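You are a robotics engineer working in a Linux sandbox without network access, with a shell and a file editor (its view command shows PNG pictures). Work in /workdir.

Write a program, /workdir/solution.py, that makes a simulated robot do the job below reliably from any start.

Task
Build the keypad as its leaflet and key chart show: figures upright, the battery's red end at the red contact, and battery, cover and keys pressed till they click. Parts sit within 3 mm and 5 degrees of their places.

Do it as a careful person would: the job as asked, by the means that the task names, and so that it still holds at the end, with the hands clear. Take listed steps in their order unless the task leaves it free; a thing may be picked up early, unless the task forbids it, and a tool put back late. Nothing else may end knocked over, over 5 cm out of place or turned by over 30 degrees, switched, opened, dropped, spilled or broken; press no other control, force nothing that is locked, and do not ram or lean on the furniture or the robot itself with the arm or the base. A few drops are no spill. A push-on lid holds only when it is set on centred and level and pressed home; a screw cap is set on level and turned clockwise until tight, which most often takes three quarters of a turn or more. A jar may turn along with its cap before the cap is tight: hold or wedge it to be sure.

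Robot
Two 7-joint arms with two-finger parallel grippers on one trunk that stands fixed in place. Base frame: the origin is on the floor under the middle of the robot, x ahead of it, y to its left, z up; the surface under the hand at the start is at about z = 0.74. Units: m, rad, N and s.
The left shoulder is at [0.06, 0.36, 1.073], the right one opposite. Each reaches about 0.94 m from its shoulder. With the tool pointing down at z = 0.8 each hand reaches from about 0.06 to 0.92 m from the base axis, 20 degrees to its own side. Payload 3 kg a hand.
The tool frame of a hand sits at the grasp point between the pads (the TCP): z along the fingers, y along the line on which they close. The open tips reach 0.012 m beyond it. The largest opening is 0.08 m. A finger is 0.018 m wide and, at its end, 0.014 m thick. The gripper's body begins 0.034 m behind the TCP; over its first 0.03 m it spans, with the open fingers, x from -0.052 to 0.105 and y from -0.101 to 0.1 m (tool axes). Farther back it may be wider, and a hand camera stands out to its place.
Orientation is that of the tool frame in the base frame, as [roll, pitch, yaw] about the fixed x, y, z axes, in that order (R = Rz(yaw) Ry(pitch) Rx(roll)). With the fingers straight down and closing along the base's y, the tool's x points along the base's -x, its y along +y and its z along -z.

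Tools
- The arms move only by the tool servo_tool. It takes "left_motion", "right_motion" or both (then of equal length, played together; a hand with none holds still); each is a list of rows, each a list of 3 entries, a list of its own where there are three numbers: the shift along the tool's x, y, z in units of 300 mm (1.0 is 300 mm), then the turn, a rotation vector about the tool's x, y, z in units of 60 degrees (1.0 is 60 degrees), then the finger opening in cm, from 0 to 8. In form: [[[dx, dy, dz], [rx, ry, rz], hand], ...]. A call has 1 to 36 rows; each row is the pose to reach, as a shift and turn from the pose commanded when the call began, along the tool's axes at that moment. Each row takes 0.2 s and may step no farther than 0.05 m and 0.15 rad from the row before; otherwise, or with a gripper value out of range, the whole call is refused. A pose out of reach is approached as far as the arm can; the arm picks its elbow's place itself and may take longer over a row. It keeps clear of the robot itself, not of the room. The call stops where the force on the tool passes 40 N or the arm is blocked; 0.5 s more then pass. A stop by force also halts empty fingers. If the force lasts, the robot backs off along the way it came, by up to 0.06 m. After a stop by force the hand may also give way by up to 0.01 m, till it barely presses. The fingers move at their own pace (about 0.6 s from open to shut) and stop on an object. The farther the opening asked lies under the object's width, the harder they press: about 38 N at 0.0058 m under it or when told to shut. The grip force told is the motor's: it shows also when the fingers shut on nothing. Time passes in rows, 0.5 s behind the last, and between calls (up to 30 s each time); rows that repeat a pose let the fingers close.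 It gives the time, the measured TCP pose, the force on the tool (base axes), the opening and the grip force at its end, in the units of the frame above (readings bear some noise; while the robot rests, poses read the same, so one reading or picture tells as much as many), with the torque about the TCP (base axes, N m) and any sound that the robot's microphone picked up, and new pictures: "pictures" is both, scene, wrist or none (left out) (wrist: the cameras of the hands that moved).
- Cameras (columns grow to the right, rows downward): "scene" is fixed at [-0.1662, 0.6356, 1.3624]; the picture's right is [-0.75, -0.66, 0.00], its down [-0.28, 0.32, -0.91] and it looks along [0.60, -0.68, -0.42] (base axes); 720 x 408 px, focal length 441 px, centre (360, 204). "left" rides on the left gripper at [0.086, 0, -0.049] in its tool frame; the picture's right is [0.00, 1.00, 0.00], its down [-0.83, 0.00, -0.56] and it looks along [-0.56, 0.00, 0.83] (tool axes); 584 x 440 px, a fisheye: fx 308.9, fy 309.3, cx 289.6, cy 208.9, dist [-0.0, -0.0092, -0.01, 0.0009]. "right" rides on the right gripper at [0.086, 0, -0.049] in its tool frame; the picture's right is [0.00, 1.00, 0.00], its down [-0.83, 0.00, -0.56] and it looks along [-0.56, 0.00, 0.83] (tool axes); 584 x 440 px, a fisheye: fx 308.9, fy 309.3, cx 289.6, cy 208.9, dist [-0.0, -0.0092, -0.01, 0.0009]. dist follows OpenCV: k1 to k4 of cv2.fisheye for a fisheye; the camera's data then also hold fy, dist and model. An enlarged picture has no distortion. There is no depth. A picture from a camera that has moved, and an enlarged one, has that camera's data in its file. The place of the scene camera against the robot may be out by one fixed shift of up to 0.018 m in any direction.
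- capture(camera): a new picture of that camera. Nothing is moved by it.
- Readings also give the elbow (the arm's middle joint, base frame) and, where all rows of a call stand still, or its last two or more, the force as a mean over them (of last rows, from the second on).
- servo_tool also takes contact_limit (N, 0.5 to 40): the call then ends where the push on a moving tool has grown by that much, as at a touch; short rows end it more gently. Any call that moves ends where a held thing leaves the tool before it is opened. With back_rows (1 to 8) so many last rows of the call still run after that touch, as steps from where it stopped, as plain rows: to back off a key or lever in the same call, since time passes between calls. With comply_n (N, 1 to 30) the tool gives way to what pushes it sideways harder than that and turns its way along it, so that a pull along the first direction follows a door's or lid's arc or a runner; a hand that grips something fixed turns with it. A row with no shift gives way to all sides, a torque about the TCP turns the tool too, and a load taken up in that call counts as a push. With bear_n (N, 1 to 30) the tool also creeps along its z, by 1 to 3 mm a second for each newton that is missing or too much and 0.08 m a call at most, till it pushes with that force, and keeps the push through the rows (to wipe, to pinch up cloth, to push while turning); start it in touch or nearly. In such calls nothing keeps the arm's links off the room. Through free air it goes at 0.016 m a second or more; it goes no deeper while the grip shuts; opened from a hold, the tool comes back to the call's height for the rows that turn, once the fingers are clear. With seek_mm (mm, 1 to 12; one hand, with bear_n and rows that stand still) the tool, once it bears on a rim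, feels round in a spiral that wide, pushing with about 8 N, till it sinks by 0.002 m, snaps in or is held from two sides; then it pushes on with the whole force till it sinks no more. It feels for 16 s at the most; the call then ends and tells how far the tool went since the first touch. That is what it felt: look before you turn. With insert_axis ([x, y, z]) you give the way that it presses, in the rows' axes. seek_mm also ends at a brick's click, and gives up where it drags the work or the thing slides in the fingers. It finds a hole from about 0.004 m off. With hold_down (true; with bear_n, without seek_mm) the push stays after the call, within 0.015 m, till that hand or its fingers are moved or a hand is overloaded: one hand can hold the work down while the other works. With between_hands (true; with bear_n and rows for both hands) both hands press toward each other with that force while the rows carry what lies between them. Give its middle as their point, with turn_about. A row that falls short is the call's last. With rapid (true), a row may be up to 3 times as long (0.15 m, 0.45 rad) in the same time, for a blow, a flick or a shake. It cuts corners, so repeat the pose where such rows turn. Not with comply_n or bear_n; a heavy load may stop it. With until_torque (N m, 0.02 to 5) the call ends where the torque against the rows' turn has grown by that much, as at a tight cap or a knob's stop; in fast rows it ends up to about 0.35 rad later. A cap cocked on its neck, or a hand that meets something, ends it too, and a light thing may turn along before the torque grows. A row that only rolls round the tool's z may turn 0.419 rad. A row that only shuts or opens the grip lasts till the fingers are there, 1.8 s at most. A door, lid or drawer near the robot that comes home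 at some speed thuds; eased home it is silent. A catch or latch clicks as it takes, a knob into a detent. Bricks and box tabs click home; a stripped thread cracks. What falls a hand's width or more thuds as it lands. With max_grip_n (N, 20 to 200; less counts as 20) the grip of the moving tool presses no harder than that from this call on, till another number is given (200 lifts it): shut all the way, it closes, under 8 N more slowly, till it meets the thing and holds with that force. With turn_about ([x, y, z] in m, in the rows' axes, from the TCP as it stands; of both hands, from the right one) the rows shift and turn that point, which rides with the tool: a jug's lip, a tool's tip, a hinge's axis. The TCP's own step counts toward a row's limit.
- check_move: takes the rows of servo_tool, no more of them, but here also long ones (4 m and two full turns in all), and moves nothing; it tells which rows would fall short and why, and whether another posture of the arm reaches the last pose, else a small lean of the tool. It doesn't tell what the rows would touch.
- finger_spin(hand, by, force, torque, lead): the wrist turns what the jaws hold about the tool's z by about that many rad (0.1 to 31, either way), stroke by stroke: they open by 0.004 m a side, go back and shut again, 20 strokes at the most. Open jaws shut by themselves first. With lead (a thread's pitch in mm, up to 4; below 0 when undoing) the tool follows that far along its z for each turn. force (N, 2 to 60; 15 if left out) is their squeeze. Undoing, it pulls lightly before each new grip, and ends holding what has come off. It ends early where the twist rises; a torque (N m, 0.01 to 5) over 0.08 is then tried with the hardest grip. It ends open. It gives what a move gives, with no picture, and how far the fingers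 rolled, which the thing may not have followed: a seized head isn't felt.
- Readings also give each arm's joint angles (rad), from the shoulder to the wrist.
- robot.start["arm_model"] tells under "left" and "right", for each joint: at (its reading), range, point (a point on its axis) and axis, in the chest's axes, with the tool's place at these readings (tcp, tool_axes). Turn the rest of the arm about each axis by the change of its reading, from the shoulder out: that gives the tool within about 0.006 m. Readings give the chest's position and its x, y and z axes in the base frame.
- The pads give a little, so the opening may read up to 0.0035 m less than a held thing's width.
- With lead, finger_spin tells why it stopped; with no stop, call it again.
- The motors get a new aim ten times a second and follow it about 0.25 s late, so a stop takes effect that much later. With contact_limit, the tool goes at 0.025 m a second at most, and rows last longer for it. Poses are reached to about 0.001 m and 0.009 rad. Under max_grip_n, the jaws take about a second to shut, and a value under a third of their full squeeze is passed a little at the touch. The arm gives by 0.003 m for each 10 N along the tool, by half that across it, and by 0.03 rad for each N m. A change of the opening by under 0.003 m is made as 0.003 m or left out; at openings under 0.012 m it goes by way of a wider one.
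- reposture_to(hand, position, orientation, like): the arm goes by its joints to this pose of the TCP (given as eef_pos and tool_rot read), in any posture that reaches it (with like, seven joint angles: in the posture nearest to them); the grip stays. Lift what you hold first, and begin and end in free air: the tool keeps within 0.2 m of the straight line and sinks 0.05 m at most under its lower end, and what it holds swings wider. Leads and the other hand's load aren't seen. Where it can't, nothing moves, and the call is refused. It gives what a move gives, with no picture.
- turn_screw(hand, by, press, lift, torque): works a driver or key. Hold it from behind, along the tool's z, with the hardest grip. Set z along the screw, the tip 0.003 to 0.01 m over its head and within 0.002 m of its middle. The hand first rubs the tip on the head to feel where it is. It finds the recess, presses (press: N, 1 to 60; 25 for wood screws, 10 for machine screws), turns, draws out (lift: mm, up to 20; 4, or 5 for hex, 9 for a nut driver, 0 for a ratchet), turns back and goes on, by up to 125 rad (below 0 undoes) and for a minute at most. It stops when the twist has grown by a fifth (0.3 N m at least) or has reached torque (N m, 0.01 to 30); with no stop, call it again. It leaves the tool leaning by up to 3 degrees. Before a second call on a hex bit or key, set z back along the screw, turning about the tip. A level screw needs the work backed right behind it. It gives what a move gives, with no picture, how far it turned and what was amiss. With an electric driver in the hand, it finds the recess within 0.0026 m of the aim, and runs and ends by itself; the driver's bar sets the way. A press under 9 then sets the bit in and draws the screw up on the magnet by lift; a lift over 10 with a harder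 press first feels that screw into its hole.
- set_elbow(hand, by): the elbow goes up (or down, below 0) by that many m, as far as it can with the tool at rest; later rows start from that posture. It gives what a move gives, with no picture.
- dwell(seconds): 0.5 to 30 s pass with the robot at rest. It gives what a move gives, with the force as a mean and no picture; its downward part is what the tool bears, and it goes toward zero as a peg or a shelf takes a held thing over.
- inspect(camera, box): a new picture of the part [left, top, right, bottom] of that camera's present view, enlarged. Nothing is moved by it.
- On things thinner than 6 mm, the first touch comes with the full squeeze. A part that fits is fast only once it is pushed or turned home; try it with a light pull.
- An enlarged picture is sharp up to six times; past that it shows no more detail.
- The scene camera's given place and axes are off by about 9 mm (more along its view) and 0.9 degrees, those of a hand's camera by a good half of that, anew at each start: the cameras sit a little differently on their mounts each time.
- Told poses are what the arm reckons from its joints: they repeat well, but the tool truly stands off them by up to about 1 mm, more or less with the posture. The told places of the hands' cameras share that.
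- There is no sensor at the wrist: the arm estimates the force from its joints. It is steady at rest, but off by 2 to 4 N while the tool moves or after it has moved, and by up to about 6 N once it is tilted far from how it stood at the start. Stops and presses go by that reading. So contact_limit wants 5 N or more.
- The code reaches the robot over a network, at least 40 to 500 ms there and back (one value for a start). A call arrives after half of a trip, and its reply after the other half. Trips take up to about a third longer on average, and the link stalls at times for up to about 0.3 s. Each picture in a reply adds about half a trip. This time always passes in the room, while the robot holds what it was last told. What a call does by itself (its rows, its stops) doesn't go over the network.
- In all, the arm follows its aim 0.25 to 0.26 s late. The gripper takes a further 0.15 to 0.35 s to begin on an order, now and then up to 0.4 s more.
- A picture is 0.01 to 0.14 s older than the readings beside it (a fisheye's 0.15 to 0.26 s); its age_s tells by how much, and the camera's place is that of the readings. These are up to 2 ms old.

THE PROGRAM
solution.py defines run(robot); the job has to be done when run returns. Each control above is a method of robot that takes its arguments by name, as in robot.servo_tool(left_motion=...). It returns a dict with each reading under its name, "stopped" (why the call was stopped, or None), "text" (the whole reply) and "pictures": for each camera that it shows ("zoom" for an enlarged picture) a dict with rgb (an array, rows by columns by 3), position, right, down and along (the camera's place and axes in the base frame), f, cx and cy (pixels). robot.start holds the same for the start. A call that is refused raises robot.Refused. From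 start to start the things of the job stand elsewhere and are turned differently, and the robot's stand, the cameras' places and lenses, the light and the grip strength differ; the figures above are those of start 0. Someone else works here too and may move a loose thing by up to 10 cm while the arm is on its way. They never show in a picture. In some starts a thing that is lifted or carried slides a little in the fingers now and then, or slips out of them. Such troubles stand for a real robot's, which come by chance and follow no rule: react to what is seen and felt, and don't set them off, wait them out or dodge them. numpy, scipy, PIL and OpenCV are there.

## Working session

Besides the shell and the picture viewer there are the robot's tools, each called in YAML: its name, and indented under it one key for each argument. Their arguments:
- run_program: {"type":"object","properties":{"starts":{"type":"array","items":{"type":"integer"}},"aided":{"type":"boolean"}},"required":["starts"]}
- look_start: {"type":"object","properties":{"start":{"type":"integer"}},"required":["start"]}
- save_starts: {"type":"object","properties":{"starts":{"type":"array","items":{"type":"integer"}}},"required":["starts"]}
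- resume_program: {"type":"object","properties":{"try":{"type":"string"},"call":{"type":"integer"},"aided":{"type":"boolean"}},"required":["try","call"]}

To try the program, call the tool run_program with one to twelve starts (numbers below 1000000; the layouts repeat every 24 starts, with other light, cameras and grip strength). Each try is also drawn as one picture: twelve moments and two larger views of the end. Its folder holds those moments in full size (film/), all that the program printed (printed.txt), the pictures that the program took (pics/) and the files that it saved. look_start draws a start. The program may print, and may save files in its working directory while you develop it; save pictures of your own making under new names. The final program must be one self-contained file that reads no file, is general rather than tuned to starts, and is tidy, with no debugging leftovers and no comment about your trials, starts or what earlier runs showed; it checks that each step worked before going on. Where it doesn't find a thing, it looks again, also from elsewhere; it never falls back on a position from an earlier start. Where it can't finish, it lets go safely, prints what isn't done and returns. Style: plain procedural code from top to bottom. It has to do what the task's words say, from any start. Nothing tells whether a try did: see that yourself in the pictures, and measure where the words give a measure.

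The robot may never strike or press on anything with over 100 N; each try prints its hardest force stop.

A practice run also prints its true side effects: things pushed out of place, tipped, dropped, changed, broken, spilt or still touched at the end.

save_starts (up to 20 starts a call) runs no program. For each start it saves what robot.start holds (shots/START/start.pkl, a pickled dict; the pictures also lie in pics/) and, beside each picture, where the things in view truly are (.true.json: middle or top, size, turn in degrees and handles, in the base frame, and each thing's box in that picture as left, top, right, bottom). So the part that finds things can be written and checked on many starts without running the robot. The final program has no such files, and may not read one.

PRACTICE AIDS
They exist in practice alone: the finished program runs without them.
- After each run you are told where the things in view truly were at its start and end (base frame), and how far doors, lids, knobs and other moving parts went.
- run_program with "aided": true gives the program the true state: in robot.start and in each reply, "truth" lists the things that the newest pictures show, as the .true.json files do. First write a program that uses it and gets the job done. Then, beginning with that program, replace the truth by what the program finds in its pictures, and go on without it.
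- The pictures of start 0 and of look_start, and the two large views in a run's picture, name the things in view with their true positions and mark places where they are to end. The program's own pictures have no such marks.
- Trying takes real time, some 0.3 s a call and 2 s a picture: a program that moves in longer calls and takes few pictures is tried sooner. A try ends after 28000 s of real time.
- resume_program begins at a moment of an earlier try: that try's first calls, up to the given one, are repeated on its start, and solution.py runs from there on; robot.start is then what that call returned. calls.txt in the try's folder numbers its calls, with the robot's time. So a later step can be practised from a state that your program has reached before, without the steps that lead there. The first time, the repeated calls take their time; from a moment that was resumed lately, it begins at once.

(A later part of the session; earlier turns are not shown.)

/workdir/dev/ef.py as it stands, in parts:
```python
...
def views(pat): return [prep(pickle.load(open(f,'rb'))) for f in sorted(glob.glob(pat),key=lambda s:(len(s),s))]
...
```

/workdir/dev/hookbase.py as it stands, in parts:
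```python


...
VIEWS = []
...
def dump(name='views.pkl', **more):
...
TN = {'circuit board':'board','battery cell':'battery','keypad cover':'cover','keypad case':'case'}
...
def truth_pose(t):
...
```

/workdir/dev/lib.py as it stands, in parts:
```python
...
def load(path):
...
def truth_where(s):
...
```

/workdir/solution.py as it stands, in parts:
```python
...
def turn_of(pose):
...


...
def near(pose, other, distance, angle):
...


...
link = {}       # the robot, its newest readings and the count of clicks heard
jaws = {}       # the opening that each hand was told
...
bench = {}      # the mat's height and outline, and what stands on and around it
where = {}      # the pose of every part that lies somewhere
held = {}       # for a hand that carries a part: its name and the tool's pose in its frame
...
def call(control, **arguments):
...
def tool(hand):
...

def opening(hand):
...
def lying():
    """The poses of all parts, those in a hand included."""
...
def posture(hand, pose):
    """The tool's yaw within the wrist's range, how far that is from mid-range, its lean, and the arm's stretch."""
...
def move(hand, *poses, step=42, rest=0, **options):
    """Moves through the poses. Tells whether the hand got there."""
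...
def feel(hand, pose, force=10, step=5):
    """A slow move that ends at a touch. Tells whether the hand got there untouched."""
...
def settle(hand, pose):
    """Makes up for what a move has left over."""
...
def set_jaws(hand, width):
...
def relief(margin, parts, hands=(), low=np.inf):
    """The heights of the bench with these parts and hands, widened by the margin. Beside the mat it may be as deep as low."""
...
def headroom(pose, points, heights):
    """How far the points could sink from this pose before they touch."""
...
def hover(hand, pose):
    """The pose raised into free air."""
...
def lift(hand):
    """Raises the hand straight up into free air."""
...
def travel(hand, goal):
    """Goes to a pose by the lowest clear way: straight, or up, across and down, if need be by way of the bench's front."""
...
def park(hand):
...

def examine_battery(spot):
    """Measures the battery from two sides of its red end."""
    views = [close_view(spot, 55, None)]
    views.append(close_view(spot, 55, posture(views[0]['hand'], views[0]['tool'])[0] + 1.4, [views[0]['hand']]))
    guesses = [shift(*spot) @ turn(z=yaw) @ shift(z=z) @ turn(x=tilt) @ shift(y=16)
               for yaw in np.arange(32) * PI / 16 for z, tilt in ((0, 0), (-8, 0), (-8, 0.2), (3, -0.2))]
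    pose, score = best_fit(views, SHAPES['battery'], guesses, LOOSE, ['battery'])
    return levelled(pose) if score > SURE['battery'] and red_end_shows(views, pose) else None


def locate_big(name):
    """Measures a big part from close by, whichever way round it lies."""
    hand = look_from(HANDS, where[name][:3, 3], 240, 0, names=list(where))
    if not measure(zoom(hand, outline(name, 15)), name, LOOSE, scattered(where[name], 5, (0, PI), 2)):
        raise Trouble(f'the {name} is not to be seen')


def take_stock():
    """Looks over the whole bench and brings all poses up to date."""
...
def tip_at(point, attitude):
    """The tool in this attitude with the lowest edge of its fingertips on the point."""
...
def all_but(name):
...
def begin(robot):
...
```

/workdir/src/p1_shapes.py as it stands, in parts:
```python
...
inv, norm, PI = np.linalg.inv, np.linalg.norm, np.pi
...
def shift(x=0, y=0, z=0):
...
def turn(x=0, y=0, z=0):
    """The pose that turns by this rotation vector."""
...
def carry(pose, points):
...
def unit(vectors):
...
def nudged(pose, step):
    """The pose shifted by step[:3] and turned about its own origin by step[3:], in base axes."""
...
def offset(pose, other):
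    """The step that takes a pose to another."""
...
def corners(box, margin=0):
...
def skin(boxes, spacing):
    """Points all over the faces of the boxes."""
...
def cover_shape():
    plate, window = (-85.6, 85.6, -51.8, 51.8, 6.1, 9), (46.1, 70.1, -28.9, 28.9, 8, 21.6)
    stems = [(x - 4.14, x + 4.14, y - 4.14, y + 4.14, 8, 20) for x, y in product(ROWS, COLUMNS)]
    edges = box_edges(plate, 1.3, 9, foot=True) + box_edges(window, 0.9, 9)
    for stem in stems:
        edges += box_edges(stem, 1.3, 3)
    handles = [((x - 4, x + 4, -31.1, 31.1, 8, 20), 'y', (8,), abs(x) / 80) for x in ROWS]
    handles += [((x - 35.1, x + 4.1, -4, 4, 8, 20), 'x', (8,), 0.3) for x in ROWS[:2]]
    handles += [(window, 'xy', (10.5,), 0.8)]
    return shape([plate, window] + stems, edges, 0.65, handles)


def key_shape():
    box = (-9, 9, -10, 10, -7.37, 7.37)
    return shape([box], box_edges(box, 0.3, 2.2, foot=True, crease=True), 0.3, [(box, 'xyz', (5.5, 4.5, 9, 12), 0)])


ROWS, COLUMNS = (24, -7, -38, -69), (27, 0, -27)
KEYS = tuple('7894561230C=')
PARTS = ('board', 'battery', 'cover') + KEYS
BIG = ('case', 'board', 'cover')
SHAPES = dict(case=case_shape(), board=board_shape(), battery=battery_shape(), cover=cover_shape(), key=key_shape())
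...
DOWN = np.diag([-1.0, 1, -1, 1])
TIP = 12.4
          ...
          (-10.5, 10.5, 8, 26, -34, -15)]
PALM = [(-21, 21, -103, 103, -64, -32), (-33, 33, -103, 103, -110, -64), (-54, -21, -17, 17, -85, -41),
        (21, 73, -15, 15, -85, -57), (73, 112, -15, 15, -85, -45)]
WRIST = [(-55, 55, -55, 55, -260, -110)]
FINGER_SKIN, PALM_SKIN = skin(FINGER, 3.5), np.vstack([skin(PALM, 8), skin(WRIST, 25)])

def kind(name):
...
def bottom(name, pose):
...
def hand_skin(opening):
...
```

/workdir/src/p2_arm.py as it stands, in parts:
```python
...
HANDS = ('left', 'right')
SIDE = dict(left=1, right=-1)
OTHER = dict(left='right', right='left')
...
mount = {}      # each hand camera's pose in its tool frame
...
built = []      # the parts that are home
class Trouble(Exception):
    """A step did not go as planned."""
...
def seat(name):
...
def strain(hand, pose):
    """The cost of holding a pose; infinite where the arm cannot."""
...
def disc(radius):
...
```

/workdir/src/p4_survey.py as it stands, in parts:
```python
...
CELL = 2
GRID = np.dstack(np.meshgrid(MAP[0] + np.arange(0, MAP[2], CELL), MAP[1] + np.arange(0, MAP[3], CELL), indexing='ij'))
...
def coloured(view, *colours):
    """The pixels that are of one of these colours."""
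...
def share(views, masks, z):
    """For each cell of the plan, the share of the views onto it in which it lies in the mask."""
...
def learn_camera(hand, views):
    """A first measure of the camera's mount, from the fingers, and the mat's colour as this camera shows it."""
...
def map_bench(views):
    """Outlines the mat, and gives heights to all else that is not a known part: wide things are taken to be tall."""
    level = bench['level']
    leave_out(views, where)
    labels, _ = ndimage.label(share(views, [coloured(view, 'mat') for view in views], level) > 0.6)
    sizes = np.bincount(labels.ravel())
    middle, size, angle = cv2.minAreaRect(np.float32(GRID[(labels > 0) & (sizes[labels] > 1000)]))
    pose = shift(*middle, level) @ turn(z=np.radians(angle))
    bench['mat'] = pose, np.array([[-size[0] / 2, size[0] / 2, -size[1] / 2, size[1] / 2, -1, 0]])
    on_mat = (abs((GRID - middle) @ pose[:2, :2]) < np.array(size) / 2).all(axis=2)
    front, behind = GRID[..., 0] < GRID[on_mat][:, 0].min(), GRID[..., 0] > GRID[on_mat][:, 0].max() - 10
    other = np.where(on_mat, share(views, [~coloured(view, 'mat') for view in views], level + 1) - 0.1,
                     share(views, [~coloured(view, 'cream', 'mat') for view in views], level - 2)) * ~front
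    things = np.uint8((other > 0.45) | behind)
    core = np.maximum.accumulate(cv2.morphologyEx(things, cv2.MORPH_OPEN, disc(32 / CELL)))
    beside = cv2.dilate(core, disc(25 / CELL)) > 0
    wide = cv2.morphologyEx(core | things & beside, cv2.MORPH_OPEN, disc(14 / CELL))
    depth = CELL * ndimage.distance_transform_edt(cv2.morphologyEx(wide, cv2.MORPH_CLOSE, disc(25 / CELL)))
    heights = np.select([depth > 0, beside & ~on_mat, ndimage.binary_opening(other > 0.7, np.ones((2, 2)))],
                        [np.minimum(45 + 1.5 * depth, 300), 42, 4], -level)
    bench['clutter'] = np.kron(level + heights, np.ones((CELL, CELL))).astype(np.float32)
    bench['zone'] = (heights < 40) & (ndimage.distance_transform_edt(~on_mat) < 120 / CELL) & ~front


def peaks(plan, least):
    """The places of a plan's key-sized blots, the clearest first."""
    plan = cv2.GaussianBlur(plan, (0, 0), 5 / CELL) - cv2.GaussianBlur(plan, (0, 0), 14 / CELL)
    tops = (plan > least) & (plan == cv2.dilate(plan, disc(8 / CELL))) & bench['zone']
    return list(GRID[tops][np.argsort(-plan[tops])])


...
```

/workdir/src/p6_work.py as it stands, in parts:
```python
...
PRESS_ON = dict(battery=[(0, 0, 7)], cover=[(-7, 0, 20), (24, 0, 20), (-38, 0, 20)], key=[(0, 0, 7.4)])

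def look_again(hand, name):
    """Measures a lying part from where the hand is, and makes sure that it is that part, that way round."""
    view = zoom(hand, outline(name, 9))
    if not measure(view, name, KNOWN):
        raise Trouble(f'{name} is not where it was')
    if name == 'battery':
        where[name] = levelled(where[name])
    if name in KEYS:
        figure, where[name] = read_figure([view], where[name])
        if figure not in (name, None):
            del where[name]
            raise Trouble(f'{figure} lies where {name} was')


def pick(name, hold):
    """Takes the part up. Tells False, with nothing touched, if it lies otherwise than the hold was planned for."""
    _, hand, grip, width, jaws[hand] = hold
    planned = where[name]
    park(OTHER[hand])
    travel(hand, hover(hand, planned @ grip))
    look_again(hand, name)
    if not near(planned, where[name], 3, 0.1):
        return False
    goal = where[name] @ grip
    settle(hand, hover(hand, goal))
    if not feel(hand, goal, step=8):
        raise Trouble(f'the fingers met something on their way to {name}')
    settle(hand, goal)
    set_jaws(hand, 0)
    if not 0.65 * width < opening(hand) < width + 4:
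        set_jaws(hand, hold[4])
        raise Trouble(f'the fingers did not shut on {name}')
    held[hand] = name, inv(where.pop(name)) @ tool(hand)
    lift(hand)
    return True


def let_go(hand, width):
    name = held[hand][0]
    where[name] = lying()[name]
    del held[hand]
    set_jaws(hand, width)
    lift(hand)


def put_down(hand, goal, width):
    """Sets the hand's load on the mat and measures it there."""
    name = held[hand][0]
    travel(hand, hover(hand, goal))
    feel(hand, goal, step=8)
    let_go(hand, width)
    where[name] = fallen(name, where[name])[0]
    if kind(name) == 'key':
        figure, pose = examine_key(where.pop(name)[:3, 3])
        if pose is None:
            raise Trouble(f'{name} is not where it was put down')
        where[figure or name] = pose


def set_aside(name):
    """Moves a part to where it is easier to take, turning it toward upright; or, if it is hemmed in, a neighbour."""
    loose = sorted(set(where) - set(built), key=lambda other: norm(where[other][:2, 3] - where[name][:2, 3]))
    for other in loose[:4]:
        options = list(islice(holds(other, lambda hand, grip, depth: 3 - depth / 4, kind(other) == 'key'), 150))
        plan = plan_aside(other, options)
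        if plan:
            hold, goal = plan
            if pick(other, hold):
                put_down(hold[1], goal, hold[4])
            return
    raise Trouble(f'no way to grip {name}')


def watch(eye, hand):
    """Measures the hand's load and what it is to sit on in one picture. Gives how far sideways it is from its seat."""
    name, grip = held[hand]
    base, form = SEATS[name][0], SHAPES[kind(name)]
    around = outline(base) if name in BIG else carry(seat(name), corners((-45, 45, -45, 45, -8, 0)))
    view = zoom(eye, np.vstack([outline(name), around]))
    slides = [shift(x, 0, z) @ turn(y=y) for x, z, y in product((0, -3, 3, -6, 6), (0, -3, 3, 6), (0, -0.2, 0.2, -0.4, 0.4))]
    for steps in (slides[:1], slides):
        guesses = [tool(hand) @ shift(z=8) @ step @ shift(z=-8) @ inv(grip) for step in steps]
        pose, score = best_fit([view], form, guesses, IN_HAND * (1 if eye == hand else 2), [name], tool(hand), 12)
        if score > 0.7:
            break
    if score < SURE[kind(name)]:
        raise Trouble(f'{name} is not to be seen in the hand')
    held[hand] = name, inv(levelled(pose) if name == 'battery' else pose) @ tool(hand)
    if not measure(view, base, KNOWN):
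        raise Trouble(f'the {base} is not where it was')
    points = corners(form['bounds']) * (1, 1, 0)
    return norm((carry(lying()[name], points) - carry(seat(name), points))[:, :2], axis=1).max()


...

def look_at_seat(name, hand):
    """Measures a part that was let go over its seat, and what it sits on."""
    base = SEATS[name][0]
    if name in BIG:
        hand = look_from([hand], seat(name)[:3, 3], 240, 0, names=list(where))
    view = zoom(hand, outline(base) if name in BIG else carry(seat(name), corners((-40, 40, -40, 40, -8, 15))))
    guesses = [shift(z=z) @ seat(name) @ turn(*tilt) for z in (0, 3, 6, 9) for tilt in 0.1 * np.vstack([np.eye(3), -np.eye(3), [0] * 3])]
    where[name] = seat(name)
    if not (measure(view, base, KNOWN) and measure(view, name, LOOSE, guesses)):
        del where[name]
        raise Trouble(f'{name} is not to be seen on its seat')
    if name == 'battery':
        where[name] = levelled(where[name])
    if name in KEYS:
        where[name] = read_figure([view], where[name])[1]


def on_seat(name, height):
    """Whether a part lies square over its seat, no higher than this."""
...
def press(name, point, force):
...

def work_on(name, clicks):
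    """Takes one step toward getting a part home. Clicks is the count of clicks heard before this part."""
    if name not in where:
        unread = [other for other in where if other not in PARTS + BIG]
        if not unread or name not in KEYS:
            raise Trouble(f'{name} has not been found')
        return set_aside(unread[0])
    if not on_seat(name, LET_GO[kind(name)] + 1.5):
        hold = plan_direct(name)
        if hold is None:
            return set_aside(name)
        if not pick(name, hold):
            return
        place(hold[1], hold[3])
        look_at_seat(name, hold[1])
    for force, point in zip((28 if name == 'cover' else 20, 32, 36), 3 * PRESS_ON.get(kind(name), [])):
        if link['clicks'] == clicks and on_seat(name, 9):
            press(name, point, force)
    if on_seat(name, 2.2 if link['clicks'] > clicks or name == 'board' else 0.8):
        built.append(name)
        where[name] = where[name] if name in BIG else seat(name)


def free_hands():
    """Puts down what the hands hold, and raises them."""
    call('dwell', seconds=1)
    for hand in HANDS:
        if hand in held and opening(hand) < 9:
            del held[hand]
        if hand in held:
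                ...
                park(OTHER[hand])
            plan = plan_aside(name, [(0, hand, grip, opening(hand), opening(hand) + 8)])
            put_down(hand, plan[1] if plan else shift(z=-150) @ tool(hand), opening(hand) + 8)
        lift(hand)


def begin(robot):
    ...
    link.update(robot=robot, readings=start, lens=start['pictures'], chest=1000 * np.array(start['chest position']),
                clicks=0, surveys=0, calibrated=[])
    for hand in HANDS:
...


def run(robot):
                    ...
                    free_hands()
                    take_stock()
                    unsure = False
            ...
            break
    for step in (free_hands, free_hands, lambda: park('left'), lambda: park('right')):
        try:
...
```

run_program:
  starts: [23]
  aided: true

```text
start 23: the program ran to its end; ended at 202 s after 73 calls; force stops 0; side effects: none; picture: runs/018_start23/film.png
truly, at the start (base frame, m): circuit board middle [0.816, 0.325, 0.77], turned -90.0 degrees; battery cell middle [0.593, 0.398, 0.756], turned 136.0 degrees; keypad cover middle [0.815, -0.015, 0.76], turned -90.0 degrees; seven key cap middle [0.586, 0.47, 0.756], turned 149.0 degrees; eight key cap middle [0.577, -0.022, 0.756], turned 17.0 degrees; nine key cap middle [0.686, 0.239, 0.756], turned -44.0 degrees; four key cap middle [0.623, 0.103, 0.756], turned 5.0 degrees; five key cap middle [0.57, 0.223, 0.756], turned 38.0 degrees; six key cap middle [0.734, 0.079, 0.756], turned -1.0 degrees; one key cap middle [0.583, 0.174, 0.756], turned -40.0 degrees; two key cap middle [0.644, 0.352, 0.756], turned -162.0 degrees; three key cap middle [0.635, 0.066, 0.756], turned 39.0 degrees; zero key cap middle [0.804, -0.119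, 0.756], turned -87.0 degrees; clear key cap middle [0.599, 0.265, 0.756], turned 33.0 degrees; total key cap middle [0.606, 0.341, 0.756], turned -172.0 degrees; peg middle [0.62, -0.22, 0.746], turned 5.0 degrees
truly, at the end (base frame, m): circuit board middle [0.816, 0.325, 0.77], turned -90.0 degrees; battery cell middle [0.593, 0.398, 0.756], turned 136.0 degrees; keypad cover middle [0.815, -0.015, 0.76], turned -90.0 degrees; seven key cap middle [0.586, 0.47, 0.756], turned 149.0 degrees; eight key cap middle [0.577, -0.022, 0.756], turned 17.0 degrees; nine key cap middle [0.686, 0.239, 0.756], turned -44.0 degrees; four key cap middle [0.623, 0.103, 0.756], turned 5.0 degrees; five key cap middle [0.57, 0.223, 0.756], turned 37.0 degrees; six key cap middle [0.734, 0.079, 0.756], turned -1.0 degrees; one key cap middle [0.583, 0.174, 0.756], turned -40.0 degrees; two key cap middle [0.644, 0.352, 0.756], turned -163.0 degrees; three key cap middle [0.635, 0.066, 0.756], turned 39.0 degrees; zero key cap middle [0.804, -0.119, 0.756], turned -87.0 degrees; clear key cap middle [0.599, 0.265, 0.756], turned 33.0 degrees; total key cap middle [0.606, 0.341, 0.756], turned -172.0 degrees; green kit board middle [0.84, 0.155, 0.828], turned -90.0 degrees
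0.6 30 0 touch [114.3  -0.2 765. ] model -5.4
0.6 38 0 free [122.4  -0.2 764.4] model -0.7
0.6 46 0 free [130.4   0.4 764.4] model -2.7
0.6 54 0 touch [137.7  -0.1 768.4] model -1.7
0.6 60 0 touch [143.5  -0.6 772.8] model 4.8
0.6 66 0 touch [149.3  -0.1 775.9] model -4.9
0.6 72 0 touch [156.9   0.2 773.3] model -2.3
0.6 78 0 free [162.7   0.1 764.4] model 0.1
0.6 66 62 touch [149.7  62.1 776.8] model -4.4
0.6 66 66 touch [149.9  65.3 777.2] model -4.4
0.6 66 70 touch [149.6  69.7 764.4] model 0.0
0.6 66 74 free [150.6  74.3 764.4] model 0.1
0.75 38 0 touch [121.8   0.4 770.5] model -5.6
0.75 50 0 free [134.   -0.3 764.2] model -9.8
0.75 60 0 touch [143.8  -0.2 781.2] model -1.3
0.75 66 0 touch [149.2   0.1 785.9] model -5.3
0.75 72 0 touch [156.5   0.  784.8] model -1.3
0.75 78 0 touch [162.6   0.  778.3] model -2.3
```

```bash
cd /workdir && python3 - <<'EOF'
s = open('src/p1_shapes.py').read()
a = s.index("PALM = ["); b = s.index("WRIST = ")
s = s[:a] + """PALM = [(-17, 17, -103, 103, -48, -34), (-23, 23, -103, 103, -64, -48), (-33, 33, -103, 103, -110, -64),
        (-52, -23, -16, 16, -85, -45), (23, 112, -15, 15, -85, -57), (73, 93, -15, 15, -57, -44)]
""" + s[b:]
open('src/p1_shapes.py','w').write(s)
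EOF
grep -n "\[:-4" src/*.py
cat > dev/hook2.py <<'EOF'

def run(robot):
    begin(robot)
    W = {TN[t['name']]: truth_pose(t) for t in robot.start['truth'] if t['name'] in TN}
    W['case'] = shift(W['board'][0, 3] - 76, W['board'][1, 3] - 170, 749)
    where.update(W); bench['level'] = 749
    park('right')
    hand = 'left'; jaws[hand] = 0
    def truth(n):
        r = call('capture', camera=hand)
        t = [t for t in r['truth'] if TN.get(t['name']) == n]
        return (1000 * np.array(t[0]['centre']), t[0]['yaw'], t[0]['tilt']) if t else None
    name = '2'; p = where[name][:3, 3].copy()
    for push, way in ((2, (0, 45, 0)), (3.5, (-5, 45, 0)), (1.2, (-40, 0, 0))):
        u = unit(np.r_[p[:2] - (60, 360), 0])
        att = turn(z=np.arctan2(u[1], u[0]) + PI) @ DOWN @ turn(y=0.58)
        pose = tip_at(np.r_[p[:2], 763.7] - 4 * u, att)
        print('stretch', posture(hand, pose)[3], 'room', headroom(pose, hand_skin(0), relief(0, all_but(name))))
        if push == 2: travel(hand, shift(z=50) @ pose)
        else: move(hand, shift(z=30) @ pose, step=10, rest=1)
        ok = feel(hand, shift(z=-10) @ pose, 6, step=1.5)
        print(ok, offset(pose, tool(hand)), link['readings']['left_wrist_force'])
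        move(hand, shift(z=-push) @ pose, step=2, rest=3)
        print('pressed', offset(pose, tool(hand)), link['readings']['left_wrist_force'])
        ok = move(hand, shift(*way) @ shift(z=-push) @ pose, step=3, rest=2)
        print('dragged', ok, offset(pose, tool(hand)), link['readings']['left_wrist_force'])
        move(hand, shift(z=30) @ tool(hand), step=8, rest=1)
        t = truth(name); print(p, '->', t); p = t[0]
EOF
cat src/p*.py dev/hookbase.py dev/hook2.py > solution.py
```

```text
src/p3_eye.py:38:                hands=[(tool(h), hand_boxes(opening(h))[:-4 if h == hand else None]) for h in HANDS])
```

run_program:
  starts: [17]
  aided: true

```text
start 17: the program ran to its end; ended at 57 s after 21 calls; force stops 0; side effects: none; picture: runs/019_start17/film.png
truly, at the start (base frame, m): circuit board middle [0.816, 0.225, 0.77], turned -90.0 degrees; battery cell middle [0.687, 0.29, 0.756], turned 51.0 degrees; keypad cover middle [0.815, -0.115, 0.76], turned -90.0 degrees; seven key cap middle [0.577, 0.183, 0.756], turned 50.0 degrees; eight key cap middle [0.594, -0.249, 0.756], turned 22.0 degrees; nine key cap middle [0.615, 0.069, 0.756], turned 76.0 degrees; four key cap middle [0.613, -0.03, 0.756], turned 160.0 degrees; five key cap middle [0.791, 0.143, 0.756], turned -79.0 degrees; six key cap middle [0.833, -0.211, 0.756], turned -127.0 degrees; one key cap middle [0.855, 0.298, 0.756], turned -4.0 degrees; two key cap middle [0.891, 0.058, 0.756], turned -8.0 degrees; three key cap middle [0.571, -0.077, 0.756], turned 52.0 degrees; zero key cap middle [0.759, -0.232, 0.756], turned 54.0 degrees; clear key cap middle [0.73, 0.138, 0.756], turned -10.0 degrees; total key cap middle [0.818, 0.356, 0.756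], turned -98.0 degrees; peg middle [0.62, 0.42, 0.746], turned -6.0 degrees
truly, at the end (base frame, m): circuit board middle [0.816, 0.225, 0.77], turned -90.0 degrees; battery cell middle [0.687, 0.29, 0.756], turned 51.0 degrees; keypad cover middle [0.815, -0.115, 0.76], turned -90.0 degrees; seven key cap middle [0.577, 0.183, 0.756], turned 50.0 degrees; eight key cap middle [0.594, -0.249, 0.756], turned 22.0 degrees; nine key cap middle [0.615, 0.069, 0.756], turned 76.0 degrees; four key cap middle [0.613, -0.03, 0.756], turned 160.0 degrees; five key cap middle [0.791, 0.143, 0.756], turned -79.0 degrees; six key cap middle [0.833, -0.211, 0.756], turned -127.0 degrees; one key cap middle [0.855, 0.298, 0.756], turned -4.0 degrees; two key cap middle [0.877, 0.101, 0.759], turned -94.0 degrees; three key cap middle [0.571, -0.077, 0.756], turned 52.0 degrees; zero key cap middle [0.759, -0.232, 0.756], turned 54.0 degrees; total key cap middle [0.818, 0.356, 0.756], turned -98.0 degrees; green kit board middle [0.84, 0.055, 0.828], turned -90.0 degrees; keypad case middle [0.739, 0.055, 0.767], turned -90.0 degrees
stretch 713.7314466058301 room 2.5999028862893283
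False [ 0.66  0.1   1.14  0.   -0.   -0.  ] [-0.6, -0.3, -0.2]
pressed [ 0.26 -0.3   1.04 -0.   -0.    0.01] [1.0, 1.4, 4.5]
dragged True [-1.04 44.9  -5.16 -0.    0.   -0.  ] [1.7, 0.4, -0.9]
[891.  58. 756.] -> (array([894.,  69., 756.]), -6.0, 0)
stretch 712.8926666996143 room 2.5999028862893283
False [0.57 0.55 1.14 0.   0.   0.  ] [0.1, 0.1, 0.2]
pressed [ 0.77  0.55  0.94  0.   -0.    0.  ] [-2.9, 2.4, 7.6]
dragged True [-2.63 47.05  0.04 -0.   -0.01 -0.  ] [3.3, 3.3, 9.9]
[894.  69. 756.] -> (array([893., 103., 758.]), 0.0, 90)
stretch 701.667624197191 room 6.57307642803039
False [ 0.62  0.39  4.34 -0.    0.    0.  ] [0.1, -0.7, 1.0]
pressed [ 0.32  0.19  4.14 -0.   -0.01  0.  ] [-2.1, 1.7, 7.6]
dragged True [-38.28   0.09  -4.96  -0.    -0.     0.  ] [6.7, -0.6, 1.2]
[893. 103. 758.] -> (array([877., 101., 759.]), -94.0, 90)
```

```bash
cd /workdir && python3 - <<'EOF'
import re
def sub(path, old, new):
    s = open(path).read()
    assert s.count(old) == 1, (path, old, s.count(old))
    open(path, 'w').write(s.replace(old, new))
p = 'src/p1_shapes.py'
sub(p, """    handles += [((x - 35.1, x + 4.1, -4, 4, 8, 20), 'x', (8,), 0.3) for x in ROWS[:2]]
""", """    handles += [((x - 35.1, x + 4.1, y - 4, y + 4, 8, 20), 'x', (8,), 0.3 + abs(x - 15) / 80 + abs(y) / 30)
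                for x, y in product(ROWS[:3], COLUMNS)]
""")
sub(p, "(5.5, 4.5, 9, 12)", "(5.5, 4.5, 9, 12, 3.5)")
sub(p, "np.vstack([skin(PALM, 8), skin(WRIST, 25)])", "np.vstack([skin(PALM, 9), skin(PALM[::3], 3), skin(WRIST, 25)])")

p = 'src/p4_survey.py'
s = open(p).read()
a = s.index("    front, behind = GRID"); b = s.index("def peaks(")
s = s[:a] + '''    x, outside = GRID[..., 0], CELL * ndimage.distance_transform_edt(~on_mat)
    front, behind = x < x[on_mat].min(), x > x[on_mat].max() - 10
    other = np.where(on_mat, share(views, [~coloured(view, 'mat') for view in views], level + 1) - 0.1,
                     share(views, [~coloured(view, 'cream', 'mat') for view in views], level - 2)) * ~front
    wide = cv2.morphologyEx(np.uint8((other > 0.45) | behind), cv2.MORPH_OPEN, disc(32 / CELL))
    foot = np.percentile(x[wide.argmax(axis=0), 0][on_mat.any(axis=0)], 30)
    beside = (cv2.dilate(np.maximum.accumulate(wide), disc(25 / CELL)) > 0) & (outside > 9)
    depth = CELL * ndimage.distance_transform_edt(beside)
    heights = np.select([beside, ndimage.binary_opening(other > 0.7, np.ones((2, 2)))],
                        [np.clip(35 + 0.8 * depth, 42, 110), 4], -level)
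    heights = np.where(x > foot - 4, np.maximum(heights, np.minimum(10 + 1.8 * (x - foot), 300)), heights)
    bench['clutter'] = np.kron(level + heights, np.ones((CELL, CELL))).astype(np.float32)
    bench['zone'] = (heights < 10) & (outside < 120) & ~front


''' + s[b:]
s = s.replace('"""Outlines the mat, and gives heights to all else that is not a known part: wide things are taken to be tall."""',
 '"""Outlines the mat, and gives heights to all that is not a known part: the leaning cards behind, the heaps beside."""')
open(p, 'w').write(s)
EOF
cat > src/p5_plan.py <<'EOF'


# -------------------------------------------------------------------------------- choosing a grip
# A hold tells the hand, the tool's pose in the part's frame as it comes (approach) and once the pads have turned
# the part square to them (grip), the width gripped, the opening to come with, and its cost.

LET_GO = dict(board=1, battery=0, cover=1.5, key=6.8)       # how high over its seat a part may be let go

# The grips to try: the tool's leans, its skews against the part's faces, how far in the tips reach, and the
# clearances: between pad and part, beside the hand and under it, with their cost.
PLAIN = dict(leans=np.arange(-6, 7) * 0.147, skews=(0,), reaches=(8,),
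             clearances=((5, 4, 1.8, 0), (3.5, 2.5, 1.8, 0.6), (2.2, 1, 1.8, 1.5)))
AWKWARD = dict(leans=np.arange(-30, 31) * 0.03, skews=np.arange(-5, 6) * 0.15, reaches=(8, 2.5),
               clearances=((4, 3, 1.8, 0), (2.5, 1, 1.2, 1), (2.5, 1, -0.7, 2.5)))


def facing(closing, lean):
    """The tool turned to close along this direction, pointing down but for a lean about it."""
    down = unit(closing[2] * closing - (0, 0, 1))
    pose = np.eye(4)
    pose[:3, :3] = np.c_[np.cross(closing, down), closing, down]
    return pose @ turn(y=lean)


def tip_at(point, attitude):
    """The tool in this attitude with the lowest edge of its fingertips on the point."""
    edge = np.array([-8 * np.clip(20 * attitude[2, 0], -1, 1), 0, TIP])
    return shift(*point - attitude[:3, :3] @ edge) @ attitude


def grips(name, search):
    """Ways to grip a lying part: a cost, the depth of grip, the width gripped, the tool's pose, and the grip."""
    pose, form = where[name], SHAPES[kind(name)]
    for (box, axes, depths, cost), skew in product(form['handles'], search['skews']):
        points, surface = carry(pose, corners(box)), carry(pose, form['skin'])
        middle, half = points.mean(axis=0), np.ptp(corners(box), axis=0)[abs(pose[2, :3]).argmax()] / 2
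        squared = shift(*middle) @ turn(z=skew) @ shift(*-middle) @ pose
        for way in (sign * squared[:3, 'xyz'.index(axis)] for axis in axes for sign in (1, -1)):
            if abs(way[2]) > 0.36 or skew and np.ptp(points @ way) > 35:
                continue
            between = surface[abs((surface - middle) @ np.cross(way, (0, 0, 1))) < 15] if skew else points
            for lean in search['leans']:
                attitude = facing(way, lean)
                for (rank, depth), reach in product(enumerate(depths), search['reaches']):
                    tip = middle + reach * attitude[:3, 2] * (1, 1, 0) + (0, 0, half - depth + 9 * abs(attitude[2, 0]))
                    goal = shift(*tip - way * ((tip - middle) @ way) - TIP * attitude[:3, 2]) @ attitude
                    extra = abs(lean) + 2 * abs(way[2]) + 0.15 * rank + abs(skew) + (8 - reach) * (0.1 + abs(skew))
                    yield cost + extra, depth, np.ptp(between @ way), goal, inv(squared) @ goal


def holds(name, price=lambda hand, grip, depth: 3 - depth / 4, search=PLAIN):
    """The holds that a hand can take without touching anything, cheapest first, with the price of what follows added."""
    options, chance = [], np.random.default_rng(link['troubles'])
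    whims = {hand: min(link['troubles'], 3) * 0.4 * chance.normal(size=(3, 3)) for hand in HANDS}
    for (cost, depth, width, pose, grip), hand in product(grips(name, search), HANDS):
        cost += strain(hand, pose)
        if cost < np.inf:
            cost += price(hand, grip, depth) + 0.2 * (tool(hand)[0, 3] < tool(OTHER[hand])[0, 3])
            options.append((cost + (whims[hand] * pose[:3, :3]).sum(), hand, pose, grip, width))
    reliefs = {margin: relief(margin, where, low=bottom(name, where[name])) for _, margin, _, _ in search['clearances']}
    tries = sorted(product(options, search['clearances']), key=lambda pair: pair[0][0] + pair[1][3])
    for (cost, hand, pose, grip, width), (gap, margin, room, extra) in tries:
        if cost < np.inf and width + 2 * gap < 80 and headroom(pose, hand_skin(width + 2 * gap), reliefs[margin]) > room:
            yield dict(hand=hand, approach=inv(where[name]) @ pose, grip=grip, width=width, opening=width + 2 * gap,
                       cost=cost + extra)


def room_at_seat(name, grip, width, heights):
    """How much lower than it must the hand could still go when it lets the part go onto its seat."""
    points = np.vstack([hand_skin(width), hand_skin(width + 5)])
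    return headroom(shift(z=LET_GO[kind(name)]) @ seat(name) @ grip, points, heights)


def all_but(name):
    return {other: pose for other, pose in where.items() if other != name}


def plan_direct(name):
    """A hold with which a hand can take the part straight to its seat, or None."""
    def price(hand, grip, depth):
        pose = seat(name) @ grip
        eye = (pose @ mount[hand])[2, 3] - pose[2, 3]
        if depth < 4 or eye < 5 and name not in BIG:
            return np.inf
        return strain(hand, pose) + (0 if name in BIG else max(0, 40 - eye) / 25)

    if kind(name) == 'key' and where[name][2, 2] < 0.98:
        return None
    heights = relief(2, all_but(name))
    return next((hold for hold in holds(name, price) if room_at_seat(name, hold['grip'], hold['width'], heights) > 0.9), None)


def at_its_turn(name, question):
    """The answer to a question about a part, supposing the parts before it were home."""
    now = dict(where)
    for earlier in PARTS[:PARTS.index(name)]:
        where[earlier] = seat(earlier)
    answer = question(name)
    where.clear()
    where.update(now)
    return answer


def fallen(name, pose):
    """The pose in which a part comes to rest on the mat when it is let go like this, and the angle that it tips by."""
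    axis = abs(pose[2, :3]).argmax() if kind(name) == 'key' else 2
    up = pose[:3, axis] * (np.sign(pose[2, axis]) if kind(name) == 'key' else 1)
    angle = np.arccos(np.clip(up[2], -1, 1))
    pose = nudged(pose, np.r_[0, 0, 0, angle * unit(np.cross(up, (0, 0, 1)))])
    return shift(z=bench['level'] - bottom(name, pose)) @ pose, angle


def free_places(name):
    """Places on the mat with room for the part, best where both hands reach and the fingers have room too."""
    ground = relief(0, all_but(name), low=0)[::CELL, ::CELL]
    room = CELL * ndimage.distance_transform_edt(abs(ground - bench['level']) < 2)[::8, ::8]
    spare, places = room - SHAPES[kind(name)]['bounds'][1:4:2].min(), GRID[::8, ::8]
    cost = norm(places - (650, 0), axis=2) / 150 - np.minimum(spare, 50) / 15
    return places[spare > 10][np.argsort(cost[spare > 10])[:60]]


def plan_aside(name, options):
    """Of these holds, one to put the part down with, as upright as may be, and the tool's pose for that; or None."""
    turns = []
    for hold, lean in product(options, np.arange(-18, 19) * 0.05):
        part = facing(np.array([0, 1.0, 0]), lean) @ inv(hold['grip'])
        rest, angle = fallen(name, part)
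        part = shift(*-part[:2, 3], bench['level'] + 1 - bottom(name, part)) @ part
        if angle < (0.6 if kind(name) == 'key' else 0.2):
            if carry(part @ hold['grip'], hand_skin(hold['opening']))[:, 2].min() > bench['level'] + 2:
                turns.append((hold['cost'] + 6 * (1 - rest[2, 2]) + 3 * angle, hold, part))
    heights, places, before, checks = relief(5, all_but(name)), free_places(name), where.get(name), 0
    for _, hold, part in sorted(turns, key=lambda option: option[0])[:60]:
        for place, yaw in product(places, sorted(np.arange(-6, 6) * PI / 6, key=abs)):
            goal = shift(*place) @ turn(z=yaw) @ part
            pose = goal @ hold['grip']
            if (strain(hold['hand'], pose) < 0.5 and headroom(goal, SHAPES[kind(name)]['skin'], heights) > 0
                    and headroom(pose, hand_skin(hold['opening']), heights) > 1.8):
                if before is None or name not in PARTS or fallen(name, goal)[0][2, 2] < 0.9 or checks > 25:
                    return hold, pose
                where[name], checks = fallen(name, goal)[0], checks + 1
                direct, where[name] = at_its_turn(name, plan_direct), before
                if direct:
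                    return hold, pose
    return None


def plan_press(name, point):
    """A hand and a pose with its shut fingertips on this point of a part."""
    options, heights = [], relief(2, where)
    for hand, yaw, lean in product(HANDS, np.arange(4) * PI / 2, PLAIN['leans']):
        pose = tip_at(carry(where[name], point), facing((seat(name) @ turn(z=yaw))[:3, 1], lean))
        swing = abs(posture(hand, pose)[0] - posture(hand, tool(hand))[0])
        cost = 3 * abs(lean) + strain(hand, pose) + 0.1 * swing + 0.5 * (tool(hand)[0, 3] < tool(OTHER[hand])[0, 3])
        if cost < np.inf and headroom(pose, hand_skin(0), heights) > -3:
            options.append((cost, hand, pose))
    if not options:
        raise Trouble(f'no hand can press on {name}')
    return min(options, key=lambda option: option[0])[1:]
EOF
cat > dev/t10.py <<'EOF'
# offline planning over all layouts with a borrowed clutter map
exec(open('/workdir/dev/lib.py').read())
np.set_printoptions(precision=2, suppress=True, linewidth=200)
D = load('/workdir/runs/016_start21/views.pkl'); W0 = truth_where(21); views = D['views'][:8]
link.update(chest=np.array([0, 0, 1073.1]), troubles=0)
TOOL = {h: shift(430, 440 * SIDE[h], 1060) @ DOWN for h in HANDS}
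tool = lambda h: TOOL[h]; opening = lambda h: 80
bench.update(level=749, rests=[]); where.update(W0)
for hand in HANDS: learn_camera(hand, [v for v in views if v['hand'] == hand])
mount.update(D['mount']); map_bench(views); B0 = dict(bench)
def setup(s):
    W = truth_where(s); where.clear(); where.update(W); built[:] = ['case']
    d = (W['case'] - W0['case'])[:2, 3].round().astype(int)
    bench['clutter'] = ndimage.shift(B0['clutter'], d, order=0, mode='nearest'); bench['mat'] = (shift(*d) @ B0['mat'][0], B0['mat'][1])
    bench['rests'] = [(where['board'], np.array([(-75, 75, -44, 44, -1, 0)]))]
    for n in KEYS:
        if abs(where[n][2, 3] - 756) < 1: where[n][2, 3] = 756.4
def desc(hold, name):
    P = where[name] @ hold['approach']
    return f"{name}:{hold['hand'][0]}{hold['cost']:.1f}"
def aside(name, out):
    t0 = time.time()
    for search in (PLAIN, AWKWARD)[:1 + (name not in BIG)]:
        options = list(islice(holds(name, search=search), 150))
        plan = plan_aside(name, options)
        if plan: break
    if not plan: out.append(f'{name}:STUCK({len(options)})'); return False
    P = where[name] @ plan[0]['approach']
    more = f" AWK lean {np.arccos(-P[2,2]):.2f} st {posture(plan[0]['hand'], P)[3]:.0f} tw {posture(plan[0]['hand'], P)[1]:.1f} depth {where[name][2,3]+7.4-carry(P, hand_skin(20))[:300,2].min():.1f} skew {norm(offset(plan[0]['approach'], plan[0]['grip'])[3:]):.2f}" if search is AWKWARD else ''
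    out.append('>' + desc(plan[0], name) + f'({time.time() - t0:.0f}s{more})')
    where[name] = fallen(name, plan[1] @ inv(plan[0]['grip']))[0]
    return True
def play(s):
    out = []
    for name in PARTS:
        if name == 'cover':
            for key in KEYS:
                if not at_its_turn(key, lambda n: next(holds(n), None)): out.append('E'); aside(key, out)
        for k in range(4):
            hold = plan_direct(name)
            if hold:
                if hold['cost'] > 2.5: out.append(desc(hold, name))
                break
            if not aside(name, out): break
        where[name] = seat(name)
        if name != 'board':
            try: plan_press(name, PRESS_ON[kind(name)][0])
            except Trouble: out.append('NOPRESS')
        built.append(name)
    print(s, ' '.join(out), flush=True)
if __name__ == '__main__':
    for s in map(int, sys.argv[1:]):
        setup(s); play(s)
EOF
export OMP_NUM_THREADS=1 OPENBLAS_NUM_THREADS=1; (python3 dev/t10.py 17 19 20 6 7 18 0 1 2 3 4 5 > dev/o1.txt 2>&1 &  python3 dev/t10.py 8 9 10 11 12 13 14 15 16 21 22 23 > dev/o2.txt 2>&1; wait); cat dev/o1.txt dev/o2.txt
```

```text
17 E >2:l6.2(3s AWK lean 0.57 st 716 tw -2.1 depth 4.5 skew 0.00) >0:r1.6(0s)
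19 E >7:l1.2(3s AWK lean 0.06 st 698 tw 2.2 depth 12.0 skew 0.60) E >9:l4.7(4s AWK lean 0.54 st 715 tw -2.4 depth 3.5 skew 0.75) >6:r2.3(0s)
20 >board:l0.7(1s) >battery:r1.7(3s AWK lean 0.42 st 702 tw 2.6 depth 11.9 skew 0.60) E >5:l2.9(4s AWK lean 0.27 st 715 tw 0.4 depth 5.5 skew 0.45) E >1:l1.2(4s AWK lean 0.15 st 479 tw -0.8 depth 12.0 skew 0.60) E >=:l1.7(4s AWK lean 0.09 st 699 tw 2.5 depth 12.0 skew 0.75)
6 >battery:l1.6(0s) cover:l2.8
7 E >1:l2.2(3s AWK lean 0.75 st 712 tw -2.0 depth 12.0 skew 0.60)
18 E >5:l1.8(3s AWK lean 0.75 st 696 tw -1.7 depth 12.0 skew 0.60) E >3:l2.7(3s AWK lean 0.48 st 715 tw -2.3 depth 9.0 skew 0.60) E >=:l0.8(3s AWK lean 0.06 st 561 tw 2.0 depth 12.0 skew 0.30)
0 E >7:l1.4(3s AWK lean 0.00 st 708 tw 2.2 depth 12.0 skew 0.60) E >1:l1.7(3s AWK lean 0.42 st 712 tw -1.9 depth 12.0 skew 0.45)
1 E >3:l1.9(3s AWK lean 0.54 st 713 tw 0.6 depth 12.0 skew 0.45) cover:l2.8
2 >board:l0.7(1s) E >8:r5.3(0s) E >C:r1.8(0s) E >=:l1.4(5s AWK lean 0.30 st 711 tw -0.5 depth 12.0 skew 0.30)
3 >battery:l0.9(3s AWK lean 0.06 st 683 tw 2.2 depth 11.9 skew 0.75) E >=:l1.7(0s) >8:r2.6(0s) >9:r0.9(0s)
4 E >5:l1.8(0s) E >3:r1.7(3s AWK lean 0.54 st 704 tw -1.0 depth 12.0 skew 0.45)
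5 E >0:r1.6(3s AWK lean 0.36 st 710 tw -0.7 depth 12.0 skew 0.45)
8 
9 E >C:l1.2(3s AWK lean 0.45 st 695 tw 1.8 depth 12.0 skew 0.30)
10 >battery:l1.6(0s) >7:l2.9(0s)
11 >battery:l0.8(0s) E >8:l1.9(0s) >9:r2.3(0s)
12 E >3:r2.3(3s AWK lean 0.69 st 710 tw 2.2 depth 12.0 skew 0.75) >8:r1.6(1s) >5:l1.3(0s)
13 E >7:l1.1(4s AWK lean 0.09 st 564 tw 2.3 depth 12.0 skew 0.45) E >9:l1.8(3s AWK lean 0.54 st 714 tw -2.0 depth 12.0 skew 0.30) cover:l2.5 >3:l3.8(0s)
14 >3:r2.7(0s)
15 E >2:l1.6(3s AWK lean 0.45 st 693 tw 1.7 depth 12.0 skew 0.75) E >0:l2.3(0s)
16 E >4:l4.8(0s) >0:r2.3(0s)
21 >battery:l0.8(3s AWK lean 0.18 st 697 tw -0.3 depth 11.9 skew 0.45) >7:l1.5(1s) =:l2.9
22 E >7:l1.5(3s AWK lean 0.45 st 697 tw 1.7 depth 12.0 skew 0.60)
23 >0:r1.6(0s)
```

```bash
cd /workdir && python3 - <<'EOF'
def sub(path, old, new):
    s = open(path).read()
    assert s.count(old) == 1, (path, old, s.count(old))
    open(path, 'w').write(s.replace(old, new))
p = 'src/p6_work.py'
s = open(p).read()
a = s.index("def pick("); b = s.index("def let_go(")
s = s[:a] + '''def pick(name, hold):
    """Takes the part up. Tells False, with nothing touched, if it lies otherwise than the hold was planned for."""
    hand, planned = hold['hand'], where[name]
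    jaws[hand] = hold['opening']
    park(OTHER[hand])
    travel(hand, hover(hand, planned @ hold['approach']))
    look_again(hand, name)
    if not near(planned, where[name], 3, 0.1):
        return False
    goal = where[name] @ hold['approach']
    settle(hand, hover(hand, goal))
    if feel(hand, goal, step=8):
        settle(hand, goal)
    if not near(tool(hand), goal, 2.5, 0.03):
        raise Trouble(f'the fingers met something on their way to {name}')
    set_jaws(hand, 0)
    if not 9 < opening(hand) < hold['width'] + 4:
        set_jaws(hand, hold['opening'])
        raise Trouble(f'the fingers did not shut on {name}')
    held[hand] = name, hold['grip'] @ inv(goal) @ tool(hand)
    del where[name]
    lift(hand)
    return True


''' + s[b:]
a = s.index("def set_aside("); b = s.index("def watch(")
s = s[:a] + '''def set_aside(name):
    """Moves a part to where it is easier to take, turning it toward upright; or, if it is hemmed in, a neighbour."""
    apart = {other: norm(where[other][:2, 3] - where[name][:2, 3]) for other in where if other not in built}
    for other, search in product(sorted(apart, key=apart.get)[:4], (PLAIN, AWKWARD)):
        if apart[other] > 130 or other in BIG and search is AWKWARD:
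            continue
        plan = plan_aside(other, list(islice(holds(other, search=search), 150)))
        if plan:
            hold, goal = plan
            if pick(other, hold):
                put_down(hold['hand'], goal, hold['opening'])
            return
    raise Trouble(f'no way to grip {name}')


def bring_out(name):
    """Moves a key that the finished keypad would shut in. Tells True if there was no need."""
    if name not in where or at_its_turn(name, lambda key: next(holds(key), None)):
        return True
    set_aside(name)
    return False


''' + s[b:]
a = s.index("def work_on("); b = s.index("def free_hands(")
s = s[:a] + '''def work_on(name, clicks):
    """Takes one step toward getting a part home, and tells whether it is. Clicks is the count heard before this part."""
    if name not in where:
        unread = [other for other in where if other not in PARTS + BIG]
        if not unread or name not in KEYS:
            raise Trouble(f'{name} has not been found')
        set_aside(unread[0])
        return False
    if not on_seat(name, LET_GO[kind(name)] + 1.5):
        hold = plan_direct(name)
        if hold is None:
            set_aside(name)
        if hold is None or not pick(name, hold):
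            return False
        place(hold['hand'], hold['width'])
        look_at_seat(name, hold['hand'])
    for force, point in zip((28 if name == 'cover' else 20, 32, 36), 3 * PRESS_ON.get(kind(name), [])):
        if link['clicks'] == clicks and on_seat(name, 9):
            press(name, point, force)
    if on_seat(name, 2.2 if link['clicks'] > clicks or name == 'board' else 0.8):
        built.append(name)
        where[name] = where[name] if name in BIG else seat(name)
    return name in built


''' + s[b:]
s = s.replace("plan = plan_aside(name, [(0, hand, grip, opening(hand), opening(hand) + 8)])", "plan = plan_aside(name, [dict(hand=hand, grip=grip, opening=opening(hand) + 8, cost=0)])")
s = s.replace("clicks=0, surveys=0, calibrated=[])", "clicks=0, surveys=0, calibrated=[], unsure=True)")
a = s.index("def run(robot)"); b = s.index("    for step in (free_hands, free_hands")
s = s[:a] + '''def persist(rounds, step, *arguments):
    """Repeats a step until it tells that it is done. After any trouble the bench is looked over anew."""
    link['troubles'] = 0
    for _ in range(rounds):
        try:
            if link['unsure']:
                free_hands()
                take_stock()
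                link['unsure'] = False
            if step(*arguments):
                return True
        except Trouble as trouble:
            print(f'Looking again: {trouble}.')
            link.update(unsure=True, troubles=link['troubles'] + 1)
    return False


def run(robot):
    begin(robot)
    for name in PARTS:
        for key in KEYS if name == 'cover' else ():
            persist(6, bring_out, key)
        if not persist(14, work_on, name, link['clicks']) and name not in KEYS:
            break
''' + s[b:]
open(p, 'w').write(s)
EOF
cat > dev/hooklog.py <<'EOF'

import sys, traceback
T0 = time.time(); NCALL = [0]; TRUTH = {}; DEPTH = [0]
def log(*a): print(f"[{NCALL[0]:4d} {link['readings'].get('time_s', 0):6.0f}s]" + ' ' * DEPTH[0], *a)
_call = call
def call(control, **k):
    r = _call(control, **k); NCALL[0] += 1
    for t in r.get('truth') or []:
        if t['name'] in TN: TRUTH[TN[t['name']]] = (t, NCALL[0])
    heard = [l for l in r['text'].splitlines() if l.startswith('heard')]
    if r.get('stopped') or heard: log('  *', control, r.get('stopped'), heard, {h: (tool(h)[:3, 3].round(1).tolist(), round(opening(h), 1)) for h in HANDS if h + '_motion' in k})
    return r
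def terr(name, pose):
    if name not in TRUTH or NCALL[0] - TRUTH[name][1] > 1: return ''
    t = TRUTH[name][0]; P = truth_pose(t); o = offset(P, pose)
    return f"err {o[:3].round(1)} {np.degrees(o[3:]).round(1)} tilt {t['tilt']}"
def short(x):
    if isinstance(x, np.ndarray): return f"<{x[:3, 3].round(1)} {np.degrees(turn_of(x)).round(0)}>" if x.shape == (4, 4) else str(x.round(1)) if x.size < 7 else 'arr'
    if isinstance(x, dict): return f"view{x['n']}" if 'rgb' in x else str({k: short(v) for k, v in x.items() if k != 'approach'}).replace("'", '')
    if isinstance(x, (list, tuple)): return '(' + ', '.join(short(v) for v in x[:4]) + ')'
    if isinstance(x, (float, np.floating)): return f'{x:.2f}'
    return str(x)
def traced(fname, after=None, before=True):
    f = globals()[fname]
    def g(*a, **k):
        if before: log(fname, short(a))
        DEPTH[0] += 1
        try: r = f(*a, **k)
        finally: DEPTH[0] -= 1
        if after: log('=', fname, '' if before else short(a), short(r), after(r, *a))
        return r
    globals()[fname] = g
SC = [0]
_best_fit = best_fit
def best_fit(views, *a, **k):
    r = _best_fit(views, *a, **k); SC.append(round(float(r[1]), 2)); views[0].setdefault('fits', []).append((a[3], r[0], r[1])); return r
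def scores():
    s = SC[1:]; del SC[1:]; return f'sc {s} v{len(VIEWS) - 1}'
for n in ('take_stock', 'pick', 'put_down', 'set_aside', 'place', 'press', 'calibrate'): traced(n)
traced('examine_key', lambda r, *a: scores() + ' ' + (terr(r[0], r[1]) if r[0] else ''), False)
traced('examine_battery', lambda r, *a: scores() + ' ' + (terr('battery', r) if r is not None else ''), False)
traced('locate_big', lambda r, n: short(where[n]) + scores() + terr(n, where[n]), False)
traced('look_again', lambda r, h, n: short(where[n]) + scores() + terr(n, where[n]), False)
traced('watch', lambda r, e, h: str(offset(seat(held[h][0]), lying()[held[h][0]]) * [1, 1, 1, 57.3, 57.3, 57.3]) + scores() + terr(held[h][0], lying()[held[h][0]]), False)
traced('look_at_seat', lambda r, n, h: str(offset(seat(n), where[n]) * [1, 1, 1, 57.3, 57.3, 57.3]) + scores() + terr(n, where[n]), False)
traced('let_go', lambda r, *a: '', False)
_persist = persist
class Stop(BaseException): pass
TROUBLES = [0]
_Tinit = Trouble.__init__
def _init(self, *a):
    _Tinit(self, *a); TROUBLES[0] += 1; log('!!', *a, scores())
Trouble.__init__ = _init
_free = free_hands
def free_hands():
    if TROUBLES[0] > MAXT: raise Stop()
    _free()
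_run = run
def run(robot):
    import io, contextlib
    buf = io.StringIO()
    try:
        with contextlib.redirect_stdout(buf): _run(robot)
    except Stop: print('stopped by hook')
    except Exception: print(traceback.format_exc()[-1500:])
    finally:
        open('log.txt', 'w').write(buf.getvalue()); dump(bench=bench, built=built)
        print('\n'.join(l[:170] for l in buf.getvalue().splitlines() if '!!' in l or not l.startswith('[') and not l.startswith('Looking'))[-1200:])
        print('built', built, 'real', round(time.time() - T0), 'views', len(VIEWS))
EOF
cat > dev/mk.sh <<'EOF'
#!/bin/bash
cd /workdir; cat src/p*.py dev/hookbase.py dev/hooklog.py > solution.py; echo "MAXT = ${1:-2}" >> solution.py; python3 -c "import ast;ast.parse(open('solution.py').read())" && echo ok
EOF
chmod +x dev/mk.sh; dev/mk.sh 2
```

```text
ok
```

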